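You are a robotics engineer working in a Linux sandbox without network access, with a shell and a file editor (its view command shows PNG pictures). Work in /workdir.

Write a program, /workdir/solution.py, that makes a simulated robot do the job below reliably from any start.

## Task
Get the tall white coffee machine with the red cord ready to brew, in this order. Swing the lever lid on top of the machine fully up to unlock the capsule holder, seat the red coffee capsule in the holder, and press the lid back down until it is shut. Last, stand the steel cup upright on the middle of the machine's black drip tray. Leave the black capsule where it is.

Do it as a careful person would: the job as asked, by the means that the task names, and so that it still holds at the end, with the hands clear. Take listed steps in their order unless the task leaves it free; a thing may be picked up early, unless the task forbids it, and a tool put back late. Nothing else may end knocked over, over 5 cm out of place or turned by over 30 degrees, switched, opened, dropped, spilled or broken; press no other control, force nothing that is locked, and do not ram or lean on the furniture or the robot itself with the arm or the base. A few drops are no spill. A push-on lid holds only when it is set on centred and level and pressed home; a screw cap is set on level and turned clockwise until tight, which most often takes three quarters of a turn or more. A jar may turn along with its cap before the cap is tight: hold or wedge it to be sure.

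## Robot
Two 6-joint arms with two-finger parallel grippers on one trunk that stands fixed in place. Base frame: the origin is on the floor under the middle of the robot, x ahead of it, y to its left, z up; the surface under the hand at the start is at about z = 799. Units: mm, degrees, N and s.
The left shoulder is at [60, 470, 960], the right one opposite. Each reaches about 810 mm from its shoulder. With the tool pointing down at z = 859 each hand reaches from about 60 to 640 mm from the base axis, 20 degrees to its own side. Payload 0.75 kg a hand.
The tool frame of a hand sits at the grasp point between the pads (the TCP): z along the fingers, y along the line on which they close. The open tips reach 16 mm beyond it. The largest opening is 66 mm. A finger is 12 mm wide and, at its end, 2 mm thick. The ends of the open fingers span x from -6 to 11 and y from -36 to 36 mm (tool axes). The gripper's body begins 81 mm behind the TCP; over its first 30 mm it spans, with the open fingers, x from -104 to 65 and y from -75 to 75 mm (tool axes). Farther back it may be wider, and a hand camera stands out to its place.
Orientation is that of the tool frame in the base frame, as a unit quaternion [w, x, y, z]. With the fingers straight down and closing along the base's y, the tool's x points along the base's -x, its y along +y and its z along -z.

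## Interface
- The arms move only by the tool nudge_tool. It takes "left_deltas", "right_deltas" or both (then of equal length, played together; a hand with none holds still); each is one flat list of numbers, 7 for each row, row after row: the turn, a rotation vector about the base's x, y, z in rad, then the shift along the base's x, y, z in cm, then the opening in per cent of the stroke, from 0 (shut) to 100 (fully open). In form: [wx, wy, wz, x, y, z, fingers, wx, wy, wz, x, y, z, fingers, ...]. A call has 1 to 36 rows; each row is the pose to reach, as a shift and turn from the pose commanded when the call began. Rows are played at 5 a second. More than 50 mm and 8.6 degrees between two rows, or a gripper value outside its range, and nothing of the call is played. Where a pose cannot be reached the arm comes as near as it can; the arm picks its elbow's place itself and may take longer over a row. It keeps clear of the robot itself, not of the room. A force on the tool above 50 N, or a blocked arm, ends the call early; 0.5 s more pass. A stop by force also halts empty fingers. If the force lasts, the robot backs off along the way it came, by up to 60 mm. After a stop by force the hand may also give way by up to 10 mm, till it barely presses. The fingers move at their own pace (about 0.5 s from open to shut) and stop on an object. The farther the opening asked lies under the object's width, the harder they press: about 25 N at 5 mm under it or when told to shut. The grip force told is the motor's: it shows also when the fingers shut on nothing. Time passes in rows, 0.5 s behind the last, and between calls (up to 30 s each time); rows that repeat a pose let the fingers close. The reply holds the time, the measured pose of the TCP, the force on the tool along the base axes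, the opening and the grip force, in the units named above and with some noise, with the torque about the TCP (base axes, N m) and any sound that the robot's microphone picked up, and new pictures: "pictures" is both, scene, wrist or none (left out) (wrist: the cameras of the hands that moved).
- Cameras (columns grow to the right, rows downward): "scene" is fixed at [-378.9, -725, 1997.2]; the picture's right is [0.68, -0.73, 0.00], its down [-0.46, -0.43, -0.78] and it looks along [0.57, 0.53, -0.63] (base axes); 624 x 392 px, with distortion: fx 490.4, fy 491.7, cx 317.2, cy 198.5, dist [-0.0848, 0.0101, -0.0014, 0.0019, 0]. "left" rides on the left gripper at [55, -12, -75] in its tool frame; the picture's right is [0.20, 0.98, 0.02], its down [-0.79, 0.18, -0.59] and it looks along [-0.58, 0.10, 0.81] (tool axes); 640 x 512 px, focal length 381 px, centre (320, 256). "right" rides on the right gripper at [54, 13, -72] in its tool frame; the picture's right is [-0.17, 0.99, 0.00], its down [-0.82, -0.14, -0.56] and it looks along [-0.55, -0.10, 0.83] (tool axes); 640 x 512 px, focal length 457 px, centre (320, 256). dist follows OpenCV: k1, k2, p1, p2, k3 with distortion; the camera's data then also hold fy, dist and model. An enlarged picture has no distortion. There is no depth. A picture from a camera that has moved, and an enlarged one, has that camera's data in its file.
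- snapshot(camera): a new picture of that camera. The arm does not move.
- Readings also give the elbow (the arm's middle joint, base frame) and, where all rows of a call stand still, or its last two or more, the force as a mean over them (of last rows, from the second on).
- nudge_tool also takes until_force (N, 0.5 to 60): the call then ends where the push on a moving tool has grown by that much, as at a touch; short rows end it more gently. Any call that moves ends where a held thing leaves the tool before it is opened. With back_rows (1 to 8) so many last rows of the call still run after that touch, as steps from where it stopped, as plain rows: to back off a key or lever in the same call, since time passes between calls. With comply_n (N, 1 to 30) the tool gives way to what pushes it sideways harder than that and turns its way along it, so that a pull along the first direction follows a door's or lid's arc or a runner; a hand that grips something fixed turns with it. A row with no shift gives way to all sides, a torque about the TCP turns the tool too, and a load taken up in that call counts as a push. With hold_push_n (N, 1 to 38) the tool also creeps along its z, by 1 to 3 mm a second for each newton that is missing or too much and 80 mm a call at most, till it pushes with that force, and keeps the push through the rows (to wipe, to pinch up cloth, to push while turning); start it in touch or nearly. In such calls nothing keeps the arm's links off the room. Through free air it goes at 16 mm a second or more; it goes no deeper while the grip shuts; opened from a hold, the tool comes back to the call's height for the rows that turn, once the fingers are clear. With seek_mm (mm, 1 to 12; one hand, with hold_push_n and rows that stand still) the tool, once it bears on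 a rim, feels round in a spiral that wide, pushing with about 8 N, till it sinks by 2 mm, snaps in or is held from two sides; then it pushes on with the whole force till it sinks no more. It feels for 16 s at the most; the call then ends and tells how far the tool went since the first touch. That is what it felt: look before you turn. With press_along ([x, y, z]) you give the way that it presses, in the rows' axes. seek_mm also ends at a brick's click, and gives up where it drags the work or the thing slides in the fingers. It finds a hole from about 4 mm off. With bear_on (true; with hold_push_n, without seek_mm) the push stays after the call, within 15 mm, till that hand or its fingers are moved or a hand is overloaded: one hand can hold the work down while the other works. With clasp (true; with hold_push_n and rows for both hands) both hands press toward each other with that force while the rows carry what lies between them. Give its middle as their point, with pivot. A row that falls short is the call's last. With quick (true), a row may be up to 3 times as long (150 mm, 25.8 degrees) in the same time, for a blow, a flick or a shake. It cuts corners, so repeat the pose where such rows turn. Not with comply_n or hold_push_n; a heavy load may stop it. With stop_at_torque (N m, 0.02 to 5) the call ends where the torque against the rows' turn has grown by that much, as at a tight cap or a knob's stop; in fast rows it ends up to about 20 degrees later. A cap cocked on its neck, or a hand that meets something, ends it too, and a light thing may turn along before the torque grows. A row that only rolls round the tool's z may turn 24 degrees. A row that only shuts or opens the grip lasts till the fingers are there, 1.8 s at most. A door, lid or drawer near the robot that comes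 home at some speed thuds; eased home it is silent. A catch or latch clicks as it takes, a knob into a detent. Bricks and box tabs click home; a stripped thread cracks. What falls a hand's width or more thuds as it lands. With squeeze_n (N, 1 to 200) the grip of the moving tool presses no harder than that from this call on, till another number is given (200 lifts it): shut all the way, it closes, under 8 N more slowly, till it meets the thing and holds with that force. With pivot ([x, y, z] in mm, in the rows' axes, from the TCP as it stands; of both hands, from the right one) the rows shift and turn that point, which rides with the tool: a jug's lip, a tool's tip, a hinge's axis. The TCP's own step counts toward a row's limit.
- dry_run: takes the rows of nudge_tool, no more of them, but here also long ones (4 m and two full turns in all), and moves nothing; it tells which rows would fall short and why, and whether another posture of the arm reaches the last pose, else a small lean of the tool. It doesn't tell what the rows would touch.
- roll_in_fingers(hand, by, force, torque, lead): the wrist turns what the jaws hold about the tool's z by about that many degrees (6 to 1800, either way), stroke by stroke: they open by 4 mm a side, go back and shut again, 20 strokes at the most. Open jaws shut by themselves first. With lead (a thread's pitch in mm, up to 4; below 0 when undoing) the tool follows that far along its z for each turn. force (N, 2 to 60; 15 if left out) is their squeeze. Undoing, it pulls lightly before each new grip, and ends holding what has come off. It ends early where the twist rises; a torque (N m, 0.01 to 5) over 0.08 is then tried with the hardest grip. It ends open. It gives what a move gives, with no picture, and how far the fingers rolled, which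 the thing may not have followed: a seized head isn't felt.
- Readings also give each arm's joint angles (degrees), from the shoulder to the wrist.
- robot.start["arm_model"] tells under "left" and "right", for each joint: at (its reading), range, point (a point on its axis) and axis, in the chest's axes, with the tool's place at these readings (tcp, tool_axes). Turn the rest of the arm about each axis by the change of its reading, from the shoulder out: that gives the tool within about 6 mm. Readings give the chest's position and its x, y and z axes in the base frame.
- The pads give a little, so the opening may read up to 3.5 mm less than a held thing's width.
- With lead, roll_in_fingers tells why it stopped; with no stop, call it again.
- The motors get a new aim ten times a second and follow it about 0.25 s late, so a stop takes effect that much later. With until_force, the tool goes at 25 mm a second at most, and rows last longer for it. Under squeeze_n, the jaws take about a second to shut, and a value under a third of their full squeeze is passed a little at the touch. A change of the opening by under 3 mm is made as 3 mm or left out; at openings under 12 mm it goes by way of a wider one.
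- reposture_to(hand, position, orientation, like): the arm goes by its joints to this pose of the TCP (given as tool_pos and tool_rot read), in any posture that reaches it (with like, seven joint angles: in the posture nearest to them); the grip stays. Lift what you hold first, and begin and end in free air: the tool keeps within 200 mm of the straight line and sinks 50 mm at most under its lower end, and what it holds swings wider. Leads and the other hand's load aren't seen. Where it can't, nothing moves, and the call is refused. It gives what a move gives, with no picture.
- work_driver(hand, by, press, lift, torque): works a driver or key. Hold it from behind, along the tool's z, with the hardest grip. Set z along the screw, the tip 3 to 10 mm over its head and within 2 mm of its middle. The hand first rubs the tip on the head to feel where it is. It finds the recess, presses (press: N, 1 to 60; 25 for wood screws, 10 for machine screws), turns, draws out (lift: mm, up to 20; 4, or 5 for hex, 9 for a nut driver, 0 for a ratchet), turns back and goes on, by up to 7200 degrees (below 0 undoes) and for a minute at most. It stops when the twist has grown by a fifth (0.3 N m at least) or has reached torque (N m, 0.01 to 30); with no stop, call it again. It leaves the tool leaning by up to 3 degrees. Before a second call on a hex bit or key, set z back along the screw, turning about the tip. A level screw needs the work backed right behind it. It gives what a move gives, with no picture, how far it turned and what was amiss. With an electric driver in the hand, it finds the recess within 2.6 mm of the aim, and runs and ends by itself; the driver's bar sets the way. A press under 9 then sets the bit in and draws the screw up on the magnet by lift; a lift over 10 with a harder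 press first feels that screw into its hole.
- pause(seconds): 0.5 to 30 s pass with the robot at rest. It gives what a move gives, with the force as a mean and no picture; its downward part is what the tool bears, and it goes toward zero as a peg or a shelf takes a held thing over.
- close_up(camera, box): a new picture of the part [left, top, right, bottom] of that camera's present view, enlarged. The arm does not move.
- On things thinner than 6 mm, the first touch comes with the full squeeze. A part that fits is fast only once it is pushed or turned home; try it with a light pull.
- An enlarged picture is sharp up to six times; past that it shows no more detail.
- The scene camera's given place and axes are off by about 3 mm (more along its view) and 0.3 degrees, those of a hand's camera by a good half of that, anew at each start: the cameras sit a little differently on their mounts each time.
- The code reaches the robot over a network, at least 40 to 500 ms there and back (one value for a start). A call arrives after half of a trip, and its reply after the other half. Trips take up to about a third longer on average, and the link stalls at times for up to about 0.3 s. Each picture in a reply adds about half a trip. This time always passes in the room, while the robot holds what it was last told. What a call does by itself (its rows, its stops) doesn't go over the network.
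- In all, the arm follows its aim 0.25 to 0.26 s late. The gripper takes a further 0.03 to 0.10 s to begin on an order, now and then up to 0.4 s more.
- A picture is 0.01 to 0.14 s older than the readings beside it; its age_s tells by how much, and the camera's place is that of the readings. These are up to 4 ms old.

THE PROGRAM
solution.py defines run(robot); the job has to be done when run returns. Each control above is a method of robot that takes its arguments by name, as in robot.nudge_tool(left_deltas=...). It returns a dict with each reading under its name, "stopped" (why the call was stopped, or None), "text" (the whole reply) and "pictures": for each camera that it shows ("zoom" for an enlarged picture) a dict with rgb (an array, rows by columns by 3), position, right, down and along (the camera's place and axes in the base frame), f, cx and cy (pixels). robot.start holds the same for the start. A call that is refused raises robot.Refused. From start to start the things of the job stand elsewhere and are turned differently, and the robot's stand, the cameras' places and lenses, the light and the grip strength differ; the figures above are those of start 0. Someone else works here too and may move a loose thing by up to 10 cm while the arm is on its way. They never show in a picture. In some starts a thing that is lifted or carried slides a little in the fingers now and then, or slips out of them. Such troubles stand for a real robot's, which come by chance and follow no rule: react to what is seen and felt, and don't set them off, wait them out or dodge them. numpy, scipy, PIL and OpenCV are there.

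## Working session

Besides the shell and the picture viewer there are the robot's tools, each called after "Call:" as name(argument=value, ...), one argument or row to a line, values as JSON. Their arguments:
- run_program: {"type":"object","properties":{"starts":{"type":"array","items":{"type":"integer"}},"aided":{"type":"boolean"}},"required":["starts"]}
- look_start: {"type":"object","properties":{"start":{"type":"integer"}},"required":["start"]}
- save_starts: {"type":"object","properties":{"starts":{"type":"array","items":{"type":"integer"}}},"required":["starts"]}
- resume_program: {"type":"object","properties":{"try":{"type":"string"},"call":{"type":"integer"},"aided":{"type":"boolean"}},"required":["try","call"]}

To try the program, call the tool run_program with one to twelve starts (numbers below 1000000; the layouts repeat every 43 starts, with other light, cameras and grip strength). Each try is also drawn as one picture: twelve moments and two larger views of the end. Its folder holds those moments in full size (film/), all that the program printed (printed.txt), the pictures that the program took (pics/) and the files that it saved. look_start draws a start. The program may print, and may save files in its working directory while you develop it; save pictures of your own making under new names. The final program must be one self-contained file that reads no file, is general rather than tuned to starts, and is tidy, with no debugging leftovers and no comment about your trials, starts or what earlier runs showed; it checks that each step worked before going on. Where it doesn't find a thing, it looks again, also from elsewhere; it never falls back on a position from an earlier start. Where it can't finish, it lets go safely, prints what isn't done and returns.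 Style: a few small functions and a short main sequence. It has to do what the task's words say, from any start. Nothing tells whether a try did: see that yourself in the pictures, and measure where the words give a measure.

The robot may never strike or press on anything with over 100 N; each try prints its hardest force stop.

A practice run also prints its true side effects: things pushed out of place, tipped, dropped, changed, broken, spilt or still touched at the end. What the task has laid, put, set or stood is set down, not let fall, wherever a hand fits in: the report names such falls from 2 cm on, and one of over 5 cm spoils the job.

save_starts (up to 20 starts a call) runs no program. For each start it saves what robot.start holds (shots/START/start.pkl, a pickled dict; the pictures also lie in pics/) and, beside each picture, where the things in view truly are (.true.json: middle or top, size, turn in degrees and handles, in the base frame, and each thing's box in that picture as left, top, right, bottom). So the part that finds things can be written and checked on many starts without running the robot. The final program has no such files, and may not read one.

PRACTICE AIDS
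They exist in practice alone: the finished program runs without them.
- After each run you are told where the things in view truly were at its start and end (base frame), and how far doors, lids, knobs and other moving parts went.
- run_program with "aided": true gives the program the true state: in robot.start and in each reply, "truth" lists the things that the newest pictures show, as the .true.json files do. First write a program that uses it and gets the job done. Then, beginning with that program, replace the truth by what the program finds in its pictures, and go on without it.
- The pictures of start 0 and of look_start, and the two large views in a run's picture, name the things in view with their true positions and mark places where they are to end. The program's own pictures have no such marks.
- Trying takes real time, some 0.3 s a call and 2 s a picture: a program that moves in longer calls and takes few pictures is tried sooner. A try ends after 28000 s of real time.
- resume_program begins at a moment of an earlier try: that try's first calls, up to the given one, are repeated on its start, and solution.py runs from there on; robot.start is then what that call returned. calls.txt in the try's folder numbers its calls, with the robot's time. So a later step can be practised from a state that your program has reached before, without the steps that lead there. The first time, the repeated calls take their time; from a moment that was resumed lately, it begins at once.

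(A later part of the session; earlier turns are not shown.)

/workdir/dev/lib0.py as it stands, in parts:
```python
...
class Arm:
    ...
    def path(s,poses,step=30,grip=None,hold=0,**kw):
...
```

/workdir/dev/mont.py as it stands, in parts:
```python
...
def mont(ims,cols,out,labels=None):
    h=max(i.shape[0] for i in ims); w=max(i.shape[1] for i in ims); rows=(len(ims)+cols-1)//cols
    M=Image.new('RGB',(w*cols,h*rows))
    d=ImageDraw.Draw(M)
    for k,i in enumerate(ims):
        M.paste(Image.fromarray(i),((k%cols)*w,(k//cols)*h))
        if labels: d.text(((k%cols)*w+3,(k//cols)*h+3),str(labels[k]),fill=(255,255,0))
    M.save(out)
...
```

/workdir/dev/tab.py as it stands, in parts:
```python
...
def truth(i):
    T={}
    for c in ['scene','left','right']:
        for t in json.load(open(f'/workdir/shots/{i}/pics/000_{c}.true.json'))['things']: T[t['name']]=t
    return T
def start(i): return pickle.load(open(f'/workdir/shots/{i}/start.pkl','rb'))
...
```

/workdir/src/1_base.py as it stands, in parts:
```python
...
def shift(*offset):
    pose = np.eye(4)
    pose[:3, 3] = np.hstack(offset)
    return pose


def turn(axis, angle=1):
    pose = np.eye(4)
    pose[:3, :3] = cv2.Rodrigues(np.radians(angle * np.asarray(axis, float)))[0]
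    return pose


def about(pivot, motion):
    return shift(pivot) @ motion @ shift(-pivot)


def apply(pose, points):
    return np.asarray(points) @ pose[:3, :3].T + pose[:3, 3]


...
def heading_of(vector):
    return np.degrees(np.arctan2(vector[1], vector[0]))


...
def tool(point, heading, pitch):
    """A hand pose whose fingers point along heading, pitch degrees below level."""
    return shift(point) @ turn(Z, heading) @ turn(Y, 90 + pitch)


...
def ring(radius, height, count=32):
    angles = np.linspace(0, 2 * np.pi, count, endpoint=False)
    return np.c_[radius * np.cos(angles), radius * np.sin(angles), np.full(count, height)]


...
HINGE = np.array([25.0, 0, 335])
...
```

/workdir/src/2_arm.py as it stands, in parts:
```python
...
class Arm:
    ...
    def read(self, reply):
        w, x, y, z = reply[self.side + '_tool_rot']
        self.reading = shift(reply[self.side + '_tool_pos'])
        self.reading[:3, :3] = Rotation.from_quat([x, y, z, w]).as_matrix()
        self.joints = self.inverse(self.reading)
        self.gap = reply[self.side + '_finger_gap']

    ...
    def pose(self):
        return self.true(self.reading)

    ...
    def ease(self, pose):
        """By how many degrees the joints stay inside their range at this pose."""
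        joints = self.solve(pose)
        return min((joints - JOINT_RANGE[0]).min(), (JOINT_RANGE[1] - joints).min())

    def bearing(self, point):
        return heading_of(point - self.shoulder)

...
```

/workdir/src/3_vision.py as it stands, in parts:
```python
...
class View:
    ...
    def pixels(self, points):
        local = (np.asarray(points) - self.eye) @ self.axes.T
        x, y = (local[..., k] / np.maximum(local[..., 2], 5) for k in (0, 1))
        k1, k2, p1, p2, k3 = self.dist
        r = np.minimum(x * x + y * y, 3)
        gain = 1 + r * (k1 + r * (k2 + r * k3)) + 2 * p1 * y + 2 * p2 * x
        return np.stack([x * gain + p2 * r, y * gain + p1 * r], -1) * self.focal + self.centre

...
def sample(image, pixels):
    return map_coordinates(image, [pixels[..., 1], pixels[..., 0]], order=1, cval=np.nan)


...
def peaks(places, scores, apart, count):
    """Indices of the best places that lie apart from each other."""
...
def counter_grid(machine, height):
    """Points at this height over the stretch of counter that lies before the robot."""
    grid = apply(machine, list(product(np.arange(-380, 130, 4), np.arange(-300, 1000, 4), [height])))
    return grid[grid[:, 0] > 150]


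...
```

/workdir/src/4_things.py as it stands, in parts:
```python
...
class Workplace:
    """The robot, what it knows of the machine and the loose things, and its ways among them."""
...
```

```bash
cd /workdir && for s in 0 23 37 57 10 15; do echo == $s; cat runs/010_start$s/log.txt; done; ls runs/010_start0
```

```text
== 0
0  travel left [0] -3.2
1   mv l 11 [189.7 469.9 992.8] e [-0.7 -0.2 1 ] q [0 -62 147 0 75 0] F [6 -3 7] 66.0
1  travel right [0] -3.2
2   mv r 11 [189.3 -469.7 992.4] e [-1.1 0.3 0.6] q [0 -62 147 0 75 0] F [5 -1 7] 66.0
4 scene machine [593.6 -229.1 796.8] 1.4 0.86
4 centre=[599, -215, 962] tilt=0 at=1 2.0
6 spot red capsule [458.4 339.8 822.7] stretch% 98.5
6 centre=[471, 359, 813] tilt=0 at=6 [39.0, 39.0, 28.0] 39.0
8 spot steel cup [400.8 525.2 875.7] stretch% 111.0
8 centre=[413, 546, 839] tilt=0 at=8 [78.0, 74.0, 80.0] 76.0
8  travel right [0] -3.5
9   mv r 14 [344.4 -218.5 1158.8] e [0.5 1.8 -3.7] q [46 1 70 -8 100 42] F [-9 -11 -12] 66.0
11 share 0.73
11   correct right [-0.7 -8.7 -0.6] [0.1 -1.5 0.1]
11  travel right [0] -19.6
12   mv r 6 [366.9 -224.7 1050.2] e [-0.4 -0.1 -2 ] q [47 -2 97 -16 71 49] F [10 10 4] 66.0
14 share 0.74
14   correct right [-5 -7.8 2.3] [0.2 -1.2 1.2]
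14 END t 14.9
== 23
0  travel left [0] -3.2
1   mv l 11 [189.5 469.9 994.4] e [-0.6 -0.2 2.4] q [-1 -62 147 1 75 -1] F [4 -3 9] 65.9
1  travel right [0] -3.2
2   mv r 11 [189.4 -469.2 992.8] e [-0.7 0.7 0.8] q [0 -62 147 1 75 0] F [7 -2 8] 65.9
4 scene machine [592.7 -287.2 800.6] 9.6 0.74
4 centre=[600, -282, 961] tilt=0 at=4 9.0
6 spot red capsule [279.7 298.5 826.6] stretch% 98.9
6 centre=[290, 308, 812] tilt=0 at=6 [39.0, 39.0, 28.0] 39.0
9 spot steel cup [429.8 314.3 879.6] stretch% 104.3
9 centre=[441, 324, 838] tilt=0 at=9 [72.0, 69.0, 80.0] 71.7
9  travel right [0] -3.7
10   mv r 13 [330.3 -281.7 1153.8] e [0 -1.5 -1.3] q [37 -6 79 -3 103 26] F [-11 -10 -13] 65.9
12 share 0.79
12   correct right [-2.7 -11.4 5.3] [-0 3.5 -1.6]
12  travel right [0] -6.4
13   mv r 8 [357.4 -286.7 1041.2] e [0.6 0.7 -2.8] q [38 -11 110 -11 64 30] F [12 9 5] 65.9
15 share 0.78
15   correct right [-6.8 -12.4 5.7] [0.5 3.9 -2.4]
15 END t 15.2
== 37
0  travel left [0] -3.2
1   mv l 11 [190.1 470.4 993.3] e [-0.2 0.3 1.5] q [0 -62 147 0 75 0] F [5 2 9] 66.0
1  travel right [0] -3.2
2   mv r 16 [101.5 -593.1 992.1] e [0 0.3 0.3] q [-72 -63 147 0 75 0] F [0 -8 9] 66.0
4 scene machine [466.8 -817.1 814.7] -33.7 0.76
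4 centre=[465, -825, 967] tilt=0 at=4 -34.0
6 spot red capsule [665.6 -393.3 840.1] stretch% 98.4
6 centre=[673, -399, 818] tilt=0 at=6 [39.0, 39.0, 28.0] 39.0
9 spot steel cup [634.8 -247.2 893.1] stretch% 111.1
9 centre=[645, -252, 842] tilt=0 at=9 [77.0, 74.0, 76.0] 76.1
9  travel right [0] -2.7
10   mv r 12 [266 -655.7 1171.2] e [1.4 0.1 -2.2] q [-43 -15 85 1 105 -9] F [-9 7 -14] 66.0
12 share 0.72
12   correct right [5.9 10.1 10.3] [2.9 2.7 0.4]
12  travel right [0] -9.7
13   mv r 8 [280.7 -674.9 1061.7] e [-1.2 -0.4 -0 ] q [-48 -24 119 5 64 -15] F [10 -10 7] 66.0
15 share 0.73
15   correct right [4.6 11.8 10 ] [3.3 2.7 0.2]
15 END t 20.8
== 57
0  travel left [0] -3.2
1   mv l 11 [190 470 993] e [-0.2 0.1 1.2] q [1 -62 147 0 75 1] F [8 0 7] 66.0
1  travel right [0] -3.2
2   mv r 11 [189.4 -471.3 991.8] e [-0.8 -1.1 -0 ] q [-1 -62 147 0 75 -1] F [6 3 8] 66.0
4 scene machine [607.2 -265.5 804.8] 11.4 0.78
4 centre=[608, -284, 965] tilt=0 at=1 11.0
6 spot red capsule [319.9 169.1 830.5] stretch% 98.2
6 centre=[322, 160, 816] tilt=0 at=6 [39.0, 39.0, 28.0] 39.0
9 spot steel cup [289.8 425.3 883.5] stretch% 97.2
9 centre=[291, 420, 845] tilt=0 at=9 [67.0, 63.0, 85.0] 67.2
9  travel right [0] -2.8
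10   mv r 13 [351.4 -264.8 1162.7] e [0.4 0.6 -3.1] q [38 -4 76 -5 99 26] F [-10 -9 -13] 66.0
12 share 0.79
12   correct right [2.9 18.6 4.5] [-1.2 -1.2 0.2]
12  travel right [0] -19.2
13   mv r 7 [377 -269.8 1055.9] e [0.8 1 0.2] q [34 -13 108 -8 63 25] F [12 9 7] 66.0
15 share 0.8
15   correct right [-1.4 19.5 8.5] [-1.4 -1 1 ]
15 END t 14.8
== 10
0  travel left [0] -3.2
1   mv l 11 [189.9 470.9 993.3] e [-0.3 0.8 1.3] q [0 -62 147 0 75 0] F [6 2 7] 66.1
1  travel right [0] -3.2
2   mv r 16 [102.3 -592.1 993.2] e [0.9 1.3 1.2] q [-70 -62 147 0 75 1] F [2 -5 8] 66.1
4 scene machine [425.7 -856.3 817 ] -35.4 0.75
4 centre=[418, -871, 969] tilt=0 at=4 -36.0
6 spot red capsule [648 -422.2 844.1] stretch% 98.7
6 centre=[647, -431, 820] tilt=0 at=6 [39.0, 39.0, 28.0] 39.0
10 spot steel cup [719.3 -201.4 897.1] stretch% 101.6
10 centre=[719, -208, 848] tilt=0 at=10 [71.0, 67.0, 82.0] 70.0
10  travel right [0] -3.9
11   mv r 12 [227.2 -697.4 1172.5] e [1.4 -0.8 -3.5] q [-55 -16 85 3 104 -20] F [-6 8 -12] 66.1
13 share 0.8
13   correct right [19.2 12.9 10 ] [4.6 -0.8 -1 ]
13  travel right [0] -12.4
14   mv r 8 [240.5 -715.5 1067.2] e [-2.4 0.2 2.6] q [-62 -24 117 7 66 -30] F [6 -9 6] 66.1
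16 share 0.79
16   correct right [18.6 16 12.7] [4.1 -1.1 -3.6]
16 END t 17.1
== 15
0  travel left [0] -3.2
1   mv l 11 [188.5 470.8 992.4] e [-1.7 0.7 0.6] q [0 -63 147 0 75 0] F [6 0 8] 66.1
1  travel right [0] -3.2
2   mv r 11 [189.7 -471.5 992.1] e [-0.5 -1.2 0.3] q [0 -62 147 0 75 0] F [6 -3 7] 66.1
4 scene machine [616.9 -335 806.5] 0.07 0.81
4 centre=[600, -319, 959] tilt=0 at=4 3.0
6 spot red capsule [481.9 190.6 830.3] stretch% 98.2
6 centre=[475, 208, 810] tilt=0 at=6 [39.0, 39.0, 28.0] 39.0
9 spot steel cup [543.3 279.2 883.3] stretch% 111.1
9 centre=[536, 293, 838] tilt=0 at=9 [77.0, 74.0, 84.0] 76.1
9  travel right [0] -3.3
10   mv r 13 [359.6 -295.4 1162.1] e [1.5 1.7 -3.1] q [33 -5 76 -5 100 32] F [-10 -9 -13] 66.1
12 share 0.72
12   correct right [23.4 -12.6 9.9] [-2.4 2.5 -2.3]
12  travel right [0] -19.2
13   mv r 8 [381.3 -306.2 1052 ] e [-0.9 -0.7 -1.7] q [37 -16 113 -13 62 39] F [13 8 5] 66.1
15 share 0.76
15   correct right [20.2 -11.9 12.3] [-2.5 2.5 -2.1]
15 END t 21.3
calls.pkl
calls.txt
film
film.png
log.txt
ov_004_001.jpg
ov_004_002.jpg
ov_004_003.jpg
ov_006_004.jpg
ov_008_005.jpg
ov_011_006.jpg
ov_014_007.jpg
pics
printed.txt
solution.py
```

```bash
cd /workdir && cat dev/mf.py dev/mont.py dev/tab.py dev/rect.py; cat shots/0/pics/*scene*.true.json
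```

```text
import sys; sys.path.insert(0,'/workdir/dev')
from mont import *
out=sys.argv[1]; cols=int(sys.argv[2]); fs=sys.argv[3:]
mont([np.array(Image.open(f).convert('RGB')) for f in fs],cols,out,[ '/'.join(f.split('/')[-3:]) for f in fs])
import sys; sys.path.insert(0,'/workdir/dev')
from tab import *
from PIL import Image, ImageDraw
def mont(ims,cols,out,labels=None):
    h=max(i.shape[0] for i in ims); w=max(i.shape[1] for i in ims); rows=(len(ims)+cols-1)//cols
    M=Image.new('RGB',(w*cols,h*rows))
    d=ImageDraw.Draw(M)
    for k,i in enumerate(ims):
        M.paste(Image.fromarray(i),((k%cols)*w,(k//cols)*h))
        if labels: d.text(((k%cols)*w+3,(k//cols)*h+3),str(labels[k]),fill=(255,255,0))
    M.save(out)
if __name__=='__main__':
    ids=[int(a) for a in sys.argv[3:]]
    mont([start(i)['pictures'][sys.argv[1]]['rgb'] for i in ids],3,sys.argv[2],ids)
import pickle, json, numpy as np
def truth(i):
    T={}
    for c in ['scene','left','right']:
        for t in json.load(open(f'/workdir/shots/{i}/pics/000_{c}.true.json'))['things']: T[t['name']]=t
    return T
def start(i): return pickle.load(open(f'/workdir/shots/{i}/start.pkl','rb'))
if __name__=='__main__':
  names={}
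  for i in range(60):
    T=truth(i); s=start(i); c=s['pictures']['scene']
    for n in T: names[n]=names.get(n,0)+1
    g=lambda n,k: T.get(n,{}).get(k)
    print(i,'M',g('capsule coffee machine','centre'),g('capsule coffee machine','yaw'),g('capsule coffee machine','size'),'cap',g('coffee capsule','centre'),g('coffee capsule','size'),g('coffee capsule','tilt'),'cup',g('steel cup','centre'),g('steel cup','size'),'lid',g('capsule lid','now'),'cam',c['position'].round(),round(c['f']),c['rgb'].shape[:2], s['left_tool_pos'], s['right_tool_pos'])
  print(names)
from kin import *
from tab import *
from mont import mont
import cv2, json
from PIL import Image
def load(f):
    c={k:np.array(v) if isinstance(v,list) else v for k,v in json.load(open(f.replace('.png','.json'))).items()}; c['rgb']=np.array(Image.open(f).convert('RGB')); return c
def mpose(st):
    T=truth(st%43); m=T['capsule coffee machine']; l=T['capsule lid']; d=np.array(l['pivot'])-l['handles'][0]
    y=(m['yaw']+90+np.degrees(np.arctan2(d[1],d[0]))+np.degrees(np.arctan2(-l['axis'][0],l['axis'][1])))/3
    return np.array([*m['centre'][:2],m['foot_top_z'][0]]),rot('z',y)
def rect(c,st,o,ex,ey,half=75,s=4):
    O,R=mpose(st); g=(np.arange(2*half*s)-half*s)/s
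    P=O+(np.array(o)+g[None,:,None]*ex-g[:,None,None]*ey)@R.T-c['position']
    z=P@c['along']; im=cv2.remap(c['rgb'],(c['cx']+c['f']*(P@c['right'])/z).astype('f4'),(c['cy']+c['f']*(P@c['down'])/z).astype('f4'),cv2.INTER_CUBIC)
    im=(255*(im/255)**.6).astype('u1')
    for a in range(-(half//10)*10,half,10):
        for b in range(-(half//10)*10,half,10): cv2.circle(im,((a+half)*s,(b+half)*s),2 if a%50==0 and b%50==0 else 1,(255,0,0) if a==0 or b==0 else (0,255,0),-1)
    return im
if __name__=='__main__':
  X,Y,Z=np.eye(3); r='/workdir/runs/'
  mont([rect(load(r+'008_start3/pics/001_zoom.png'),3,(-77,0,67),-Y,X),rect(load(r+'005_start1/pics/001_zoom.png'),1,(-116,0,250),-Y,Z),
   rect(load(r+'007_start29/pics/062_zoom.png'),29,(0,-62,250),X,Z),rect(load(r+'005_start44/pics/001_zoom.png'),44,(0,62,250),X,Z)],2,'m1.png',['tray -77,0,67','front -116,0,250','right side 0,-62,250','left side'])
{"time_s": 0.0, "things": [{"name": "capsule lid", "centre": [554.0, -216.0, 1143.0], "handles": [[482.0, -218.0, 1145.0]], "moves": "turns", "axis": [-0.03, 1.0, 0.0], "pivot": [624.0, -214.0, 1134.0], "now": -0.0, "shut_open": [0.0, 100.0], "box": [393, 191, 438, 234]}, {"name": "coffee capsule", "centre": [471.0, 359.0, 813.0], "size": [39.0, 39.0, 28.0], "yaw": -3.0, "tilt": 0, "foot_top_z": [799.0, 827.0], "box": [254, 215, 266, 226]}, {"name": "steel cup", "centre": [413.0, 546.0, 839.0], "size": [78.0, 74.0, 80.0], "yaw": 108.0, "tilt": 0, "foot_top_z": [799.0, 879.0], "box": [204, 186, 225, 214]}, {"name": "coffee machine drip tray", "top": [522.0, -217.0, 866.0], "size": [120.0, 116.0], "yaw": -88.0}, {"name": "long coffee key", "centre": [482.0, -236.0, 1042.0], "handles": [[480.0, -236.0, 1042.0]], "moves": "slides", "axis": [1.0, 0.03, 0.0], "now": -0.0, "shut_open": [0.0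, 2.0], "box": [399, 249, 406, 256]}, {"name": "television power key", "centre": [575.0, -612.0, 1064.0], "handles": [[575.0, -609.0, 1064.0]], "moves": "slides", "axis": [-0.13, -0.99, 0.0], "now": -0.0, "shut_open": [0.0, 2.0]}, {"name": "espresso key", "centre": [481.0, -200.0, 1042.0], "handles": [[479.0, -200.0, 1042.0]], "moves": "slides", "axis": [1.0, 0.03, 0.0], "now": -0.0, "shut_open": [0.0, 2.0], "box": [388, 243, 395, 250]}, {"name": "capsule coffee machine", "centre": [599.0, -215.0, 962.0], "size": [150.0, 290.0, 325.0], "yaw": -88.0, "tilt": 0, "foot_top_z": [799.0, 1124.0], "box": [370, 204, 444, 314]}]}
```

```bash
cd /workdir && python3 dev/mf.py dev/m1.png 3 runs/010_start0/ov_006* runs/010_start0/ov_008* runs/010_start0/ov_011* runs/010_start0/ov_014* runs/010_start15/ov_012* runs/010_start15/ov_015* && ls runs/010_start15
```

```text
calls.pkl
calls.txt
film
film.png
log.txt
ov_004_001.jpg
ov_004_002.jpg
ov_004_003.jpg
ov_006_004.jpg
ov_008_005.jpg
ov_009_006.jpg
ov_012_007.jpg
ov_015_008.jpg
pics
printed.txt
solution.py
```

View /workdir/dev/m1.png

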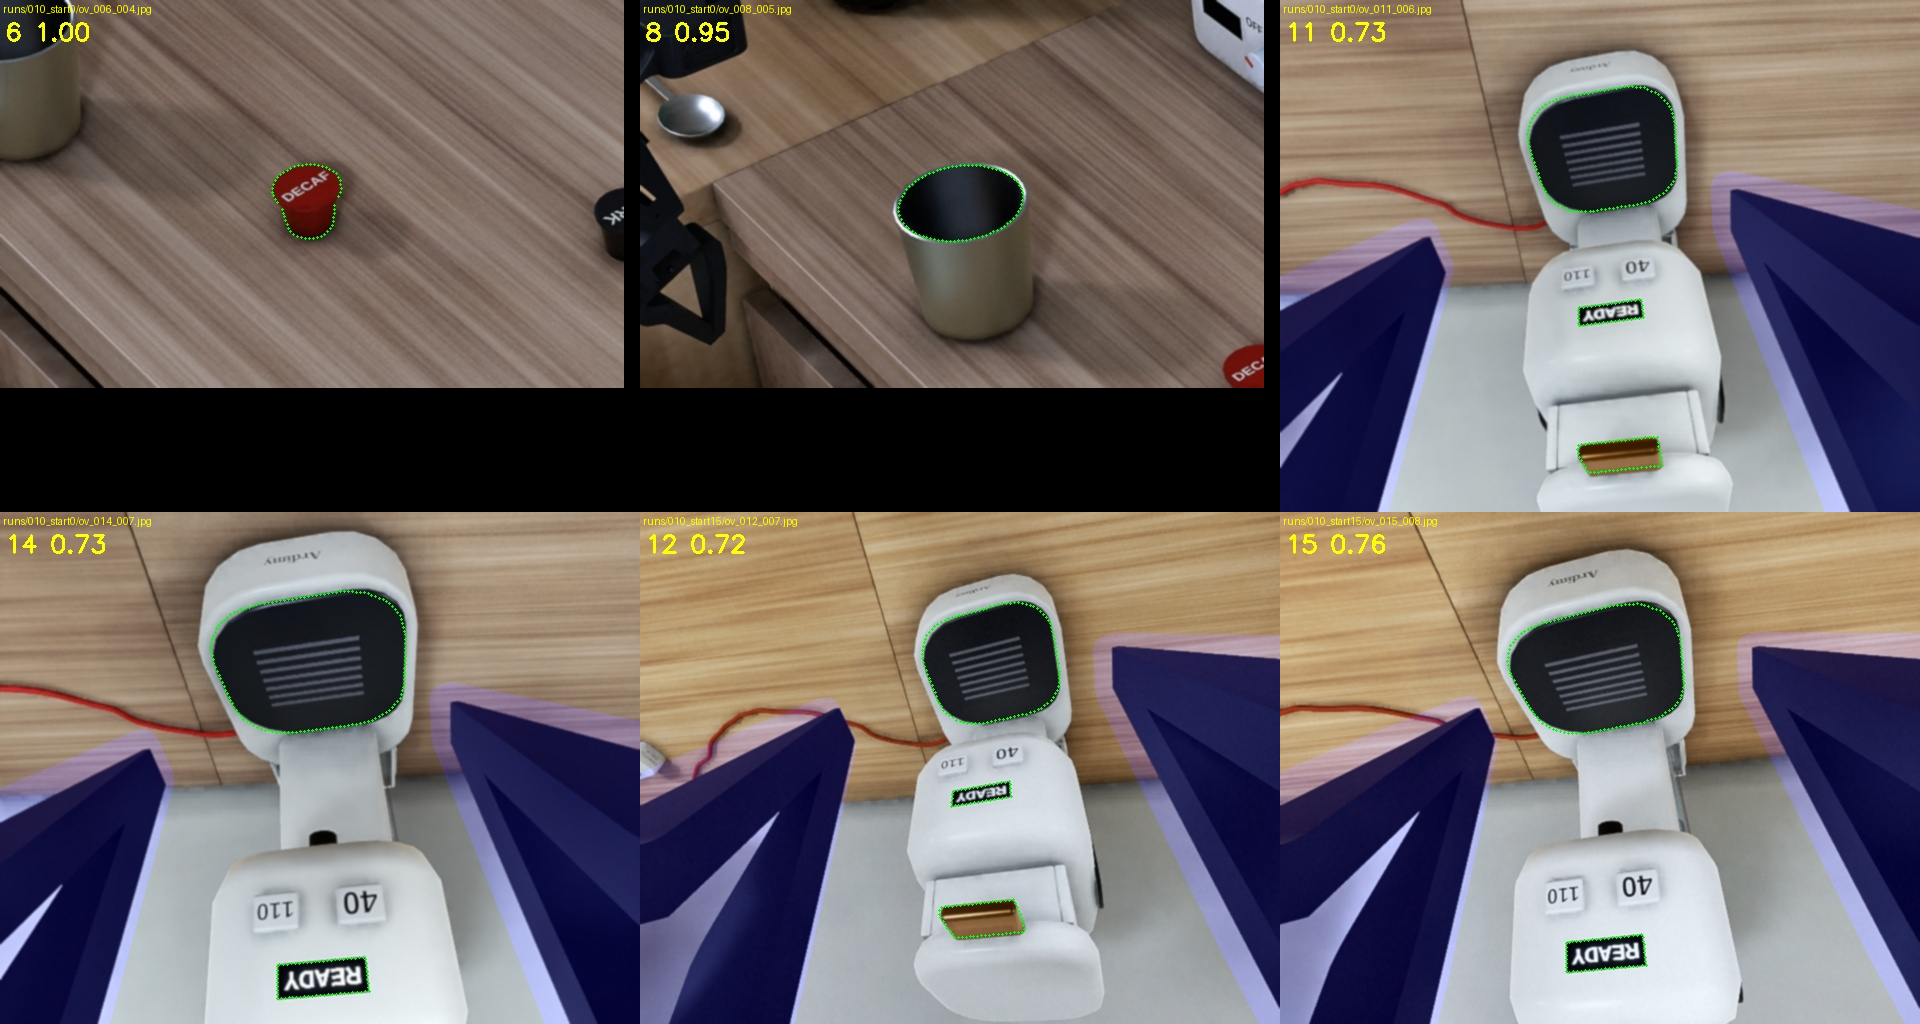

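View /workdir/runs/010_start0/film.png

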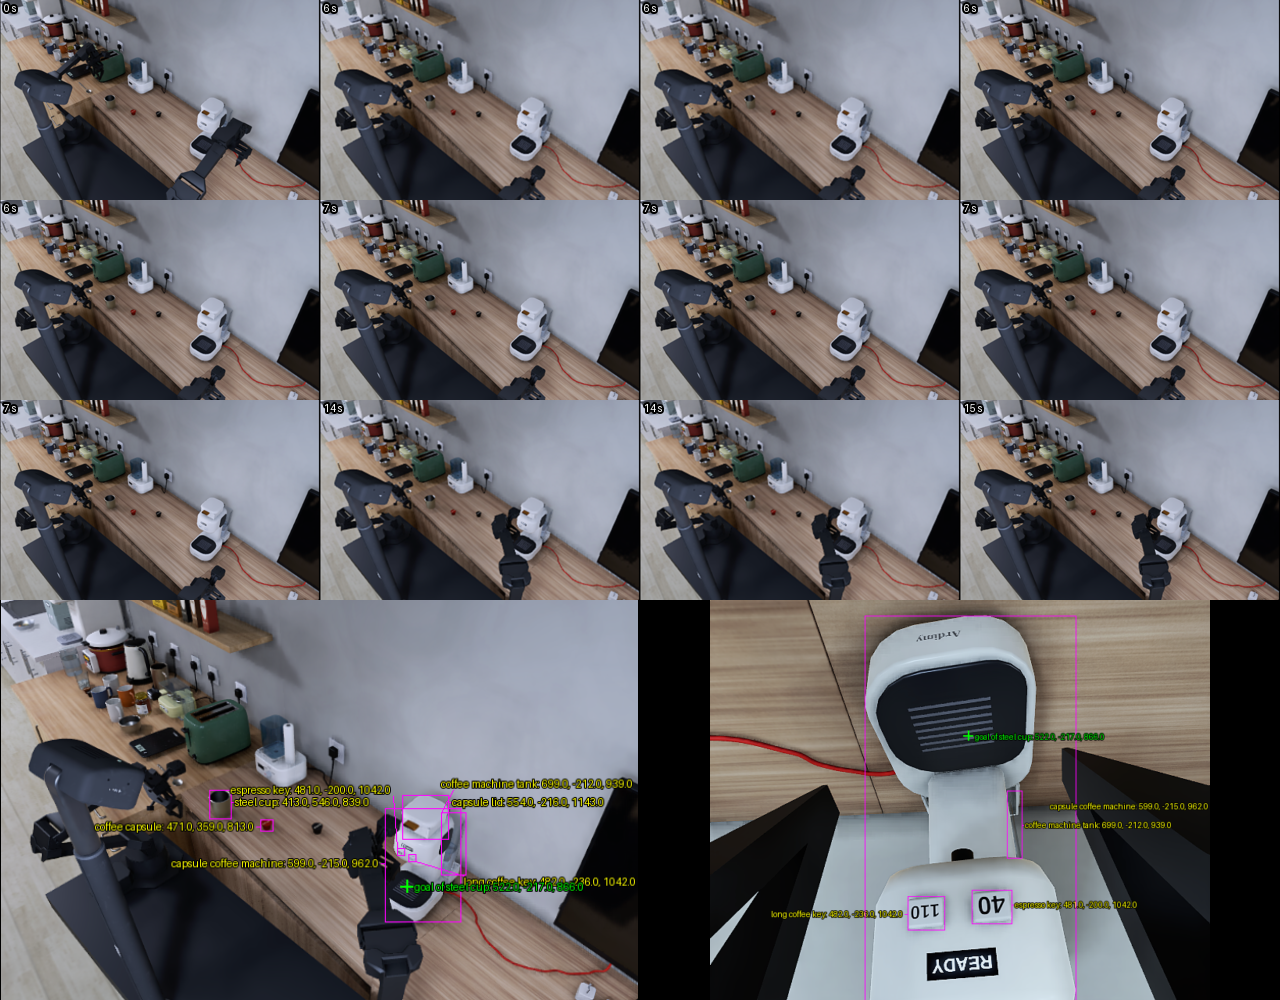

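```bash
cd /workdir && cat > dev/off.py <<'EOF'
"""offline environment: loads src as one namespace, fake robot from shots"""
import sys, glob; sys.path.insert(0,'/workdir/dev')
from tab import truth, start
import numpy as np
np.set_printoptions(suppress=True, linewidth=200, precision=1)
exec(''.join(open(f).read() for f in sorted(glob.glob('/workdir/src/[1-9]_*.py'))))
def note(*a): pass
class Fake:
    def __init__(s,i): s.start=start(i)
def tmachine(i):
    T=truth(i); m=T['capsule coffee machine']
    return shift(*m['centre'][:2], m['foot_top_z'][0]) @ turn(Z, m['yaw']+90)
def place(i):
    w=Workplace(Fake(i)); w.machine=tmachine(i); T=truth(i)
    if 'coffee capsule' in T: c=T['coffee capsule']; w.capsule.pose=shift(*c['centre'][:2], c['foot_top_z'][1]-1)
    if 'steel cup' in T:
        c=T['steel cup']; w.cup.pose=shift(*c['centre'][:2], c['foot_top_z'][1]); w.cup.radius=c['size'][1]/2+1; w.cup.height=c['size'][2]
    return w
EOF
cat > dev/t2.py <<'EOF'
from off import *
for i in range(43):
    w=place(i); a=w.right; out=[]
    for ang in (0,25,50,75,90,101):
        ok=[p for p in range(-20,91,2) if a.ease(w.machine@tool(apply(about(HINGE,turn(Y,ang)),(-116,0,346)),0,p)@shift(-4,0,-8))>0]
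        out.append((min(ok),max(ok)) if ok else None)
    print(i, round(np.linalg.norm((w.machine[:3,3]-a.shoulder)[:2])), round(a.bearing(w.machine[:3,3])-heading_of(w.machine[:,0])), out)
EOF
cd dev && python3 t2.py | sort -n -k2 | awk 'NR%3==1 || NR>38'; python3 -c "
from tab import *
print(start(0)['arm_model']['right']['range'])"
```

```text
17 510 11 [(-16, 90), (-20, 80), (-20, 60), (-18, 46), (-18, 38), (-16, 34)]
42 529 -7 [(-6, 90), (-10, 80), (-12, 60), (-12, 44), (-12, 38), (-12, 34)]
10 538 -12 [(-18, 90), (-20, 74), (-20, 54), (-20, 40), (-20, 32), (-20, 28)]
37 539 -7 [(-6, 90), (-10, 76), (-12, 56), (-12, 40), (-12, 34), (-12, 30)]
25 554 -16 [(-20, 90), (-20, 74), (-20, 54), (-20, 40), (-20, 32), (-20, 28)]
15 561 13 [(-18, 88), (-20, 72), (-20, 52), (-20, 38), (-20, 30), (-20, 26)]
22 564 -9 [(-8, 88), (-12, 70), (-14, 52), (-14, 36), (-14, 30), (-14, 24)]
32 569 17 [(-20, 84), (-20, 66), (-20, 48), (-20, 32), (-20, 26), (-20, 20)]
6 576 11 [(-14, 86), (-16, 68), (-18, 50), (-18, 36), (-18, 28), (-18, 24)]
7 585 7 [(-2, 82), (-8, 66), (-12, 48), (-14, 32), (-14, 24), (-14, 20)]
28 590 16 [(-20, 80), (-20, 62), (-20, 44), (-20, 30), (-20, 22), (-20, 16)]
33 600 19 [(-20, 78), (-20, 62), (-20, 44), (-20, 28), (-20, 20), (-20, 16)]
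4 604 5 [(2, 78), (-4, 62), (-8, 44), (4, 30), (2, 20), (2, 16)]
5 605 9 [(-6, 80), (-10, 62), (-14, 46), (-16, 30), (-16, 22), (-16, 16)]
18 608 13 [(-16, 76), (-20, 60), (-20, 42), (-20, 28), (-20, 20), (-20, 14)]
30 612 8 [(-4, 78), (-10, 62), (-12, 44), (-14, 28), (-16, 20), (-16, 14)]
3 619 6 [(0, 76), (-6, 60), (-10, 42), (-12, 26), (-14, 18), (0, 12)]
12 621 5 [(4, 76), (-2, 60), (-6, 44), (-10, 28), (2, 18), (2, 12)]
[[-175.0, 175.0], [-104.0, 70.0], [0.0, 0.0], [2.0, 178.0], [-175.0, 175.0], [-105.0, 126.0], [-175.0, 175.0]]
```

```bash
cd /workdir/dev && cat > t3.py <<'EOF'
from off import *
from mont import mont
ims=[]
for i in range(43):
    w=place(i); v=w.scene; places=counter_grid(w.machine,16)
    level=np.log(v.rgb.max(2)+15)
    inside = sample(level, v.pixels(places[:, None] + np.r_[ring(12, 0, 10), ring(6, 0, 3)]))
    around = sample(level, v.pixels(places[:, None] + ring(38, 0, 16)))
    merit = np.quantile(around, 0.2, axis=1) - np.quantile(inside, 0.7, axis=1)
    ks=peaks(places,merit,38,3); inv=np.linalg.inv(w.machine)
    d=lambda t,k: None if t.pose is None else round(np.linalg.norm((t.pose[:3,3]-places[k])[:2]))
    print(i,[(*apply(inv,places[k])[:2].round().astype(int).tolist(),round(float(merit[k]),2)) for k in ks], d(w.capsule,ks[0]), d(w.cup,ks[0]), [None if t.pose is None else apply(inv,t.pose[:3,3])[:2].round().astype(int).tolist() for t in (w.capsule,w.cup)])
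    im=start(i)['pictures']['scene']['rgb']
    g=np.array([[ (u,vv,16) for vv in range(950,-150,-3)] for u in range(200,-350,-3)])
    px=v.pixels(apply(w.machine,g)).astype('f4'); r=cv2.remap(im,px[...,0],px[...,1],cv2.INTER_CUBIC)
    for n,k in enumerate(ks):
        u,vv,_=apply(inv,places[k]); 
        if merit[k]>0.3: cv2.circle(r,(int((950-vv)/3),int((200-u)/3)),12,[(0,255,0),(255,255,0),(0,255,255)][n],1)
    ims.append(r)
mont(ims[:40],5,'m1.png',list(range(40)))
EOF
python3 t3.py
```

```text
0 [(-24, 400, 1.07), (-32, -224, 0.72), (-88, -20, 0.46)] 197 391 [[-108, 578], [-159, 767]]
1 [(-4, 780, 0.94), (-12, 416, 0.94), (4, -104, 0.46)] 339 61 [[-158, 478], [-53, 743]]
2 [(-92, 616, 1.1), (44, 60, 0.81), (-16, 432, 0.64)] 100 31 [[-56, 523], [-91, 647]]
3 [(-8, 424, 0.97), (128, 48, 0.68), (-60, 756, 0.64)] 190 256 [[-157, 541], [-74, 671]]
4 [(-116, 632, 1.0), (48, 64, 0.87), (-8, 428, 0.78)] 116 27 [[-84, 520], [-103, 656]]
5 [(36, -288, 0.99), (0, 436, 0.71), (56, 72, 0.67)] 857 926 [[-149, 549], [6, 637]]
6 [(60, 60, 0.71), (-4, 428, 0.65), (-116, -56, 0.44)] 471 606 [[-68, 513], [-37, 658]]
7 [(-136, 740, 0.58), (-8, -52, 0.58), (60, 68, 0.56)] 134 19 [[-78, 620], [-152, 750]]
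8 [(-8, 424, 1.06), (-32, -224, 0.96), (4, -64, 0.51)] 239 158 [[-220, 535], [-68, 570]]
9 [(-192, 648, 0.97), (48, 72, 0.78), (-12, 436, 0.76)] 168 29 [[-132, 491], [-167, 663]]
10 [(-20, -276, 1.24), (-360, 104, 1.04), (-172, 700, 0.96)] 768 997 [[-73, 491], [-146, 713]]
11 [(-20, 236, 0.84), (-288, 428, 0.72), (-4, 652, 0.66)] 336 346 [[-177, 533], [-60, 580]]
12 [(-52, 696, 0.81), (-4, 428, 0.71), (56, 64, 0.7)] 162 30 [[-181, 597], [-37, 722]]
13 [(-4, 424, 1.12), (48, 56, 1.03), (-20, 616, 0.9)] 184 241 [[-162, 518], [-14, 665]]
14 [(40, -244, 1.27), (-24, 424, 1.19), (-124, 824, 0.82)] 771 1019 [[-196, 490], [-177, 752]]
15 [(60, -72, 1.06), (128, 284, 1.06), (-28, 352, 0.67)] 625 693 [[-97, 533], [-32, 615]]
16 [(-192, 680, 1.08), (0, 432, 1.01), (60, 68, 0.86)] 204 33 [[-181, 476], [-194, 713]]
17 [(80, -56, 1.18), (-12, 424, 0.97), (-60, 620, 0.86)] 679 673 [[-221, 553], [-114, 588]]
18 [(108, 68, 1.14), (-8, 412, 1.13), (-120, 668, 0.76)] 470 585 [[-117, 481], [-140, 598]]
19 [(-8, 416, 1.07), (44, -208, 0.87), (-140, 664, 0.62)] 192 276 [[-134, 561], [-205, 610]]
20 [(-4, 436, 1.21), (-232, 460, 1.21), (56, 68, 1.06)] 94 224 [[-87, 480], [-215, 512]]
21 [(-60, 592, 1.04), (64, 64, 0.74), (-4, 436, 0.71)] 64 36 [[-63, 528], [-86, 617]]
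22 [(-128, 660, 1.02), (-24, 424, 0.87), (-56, -112, 0.78)] 145 59 [[-85, 522], [-178, 628]]
23 [(-28, 416, 0.95), (-116, -168, 0.9), (-28, 660, 0.67)] 284 210 [[-214, 631], [-62, 623]]
24 [(-176, 756, 0.93), (-360, -12, 0.74), (-8, 432, 0.73)] 212 27 [[-158, 545], [-153, 770]]
25 [(56, 76, 0.9), (-196, 668, 0.86), (-4, 440, 0.84)] 438 668 [[-140, 468], [-190, 697]]
26 [(-356, -12, 0.82), (-364, 432, 0.74), (48, 72, 0.72)] 607 758 [[-182, 569], [-186, 727]]
27 [(-8, 432, 0.79), (52, 68, 0.77), (-108, 680, 0.76)] 149 283 [[-152, 472], [-92, 702]]
28 [(-64, -240, 0.95), (-8, 424, 0.9), (68, 732, 0.52)] 768 898 [[-120, 526], [-4, 656]]
29 [(52, -64, 1.16), (-24, 372, 0.65), (-124, 832, 0.62)] 740 818 [[-179, 639], [-115, 737]]
30 [(-28, -276, 1.12), (-352, -12, 1.01), (-176, 716, 0.95)] 831 1015 [[-197, 538], [-157, 731]]
31 [(-16, 428, 0.82), (-52, 580, 0.71), (44, 60, 0.55)] 135 220 [[-145, 466], [-86, 637]]
32 [(60, 60, 0.94), (-4, 428, 0.87), (-332, 140, 0.82)] 559 546 [[-170, 569], [-19, 600]]
33 [(0, -300, 0.93), (-4, 536, 0.81), (52, 72, 0.77)] 851 858 [[-193, 529], [1, 558]]
34 [(-4, 440, 1.06), (56, 72, 0.77), (-100, 648, 0.68)] 166 256 [[-93, 580], [-92, 681]]
35 [(-84, 560, 0.99), (56, 72, 0.7), (-8, 436, 0.65)] 111 27 [[-155, 475], [-81, 587]]
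36 [(120, -296, 1.17), (-172, 640, 0.78), (-8, 432, 0.56)] 798 1004 [[-46, 484], [-178, 663]]
37 [(-20, 428, 0.63), (-64, -152, 0.56), (-136, 608, 0.54)] 62 211 [[-66, 469], [-171, 576]]
38 [(-40, 504, 1.11), (60, 80, 0.82), (0, 444, 0.81)] 172 23 [[-210, 529], [-30, 525]]
39 [(-64, 612, 0.88), (-8, 440, 0.64), (56, 68, 0.53)] 144 33 [[-145, 493], [-84, 638]]
40 [(36, -300, 1.03), (-4, 432, 0.63), (-352, 40, 0.63)] 859 1039 [[-207, 524], [-102, 730]]
41 [(-36, 664, 0.84), (-8, 428, 0.68), (44, 56, 0.64)] 122 35 [[-60, 544], [-36, 699]]
42 [(-340, 448, 0.99), (-276, 528, 0.96), (-112, 544, 0.71)] 228 195 [[-146, 568], [-149, 484]]
```

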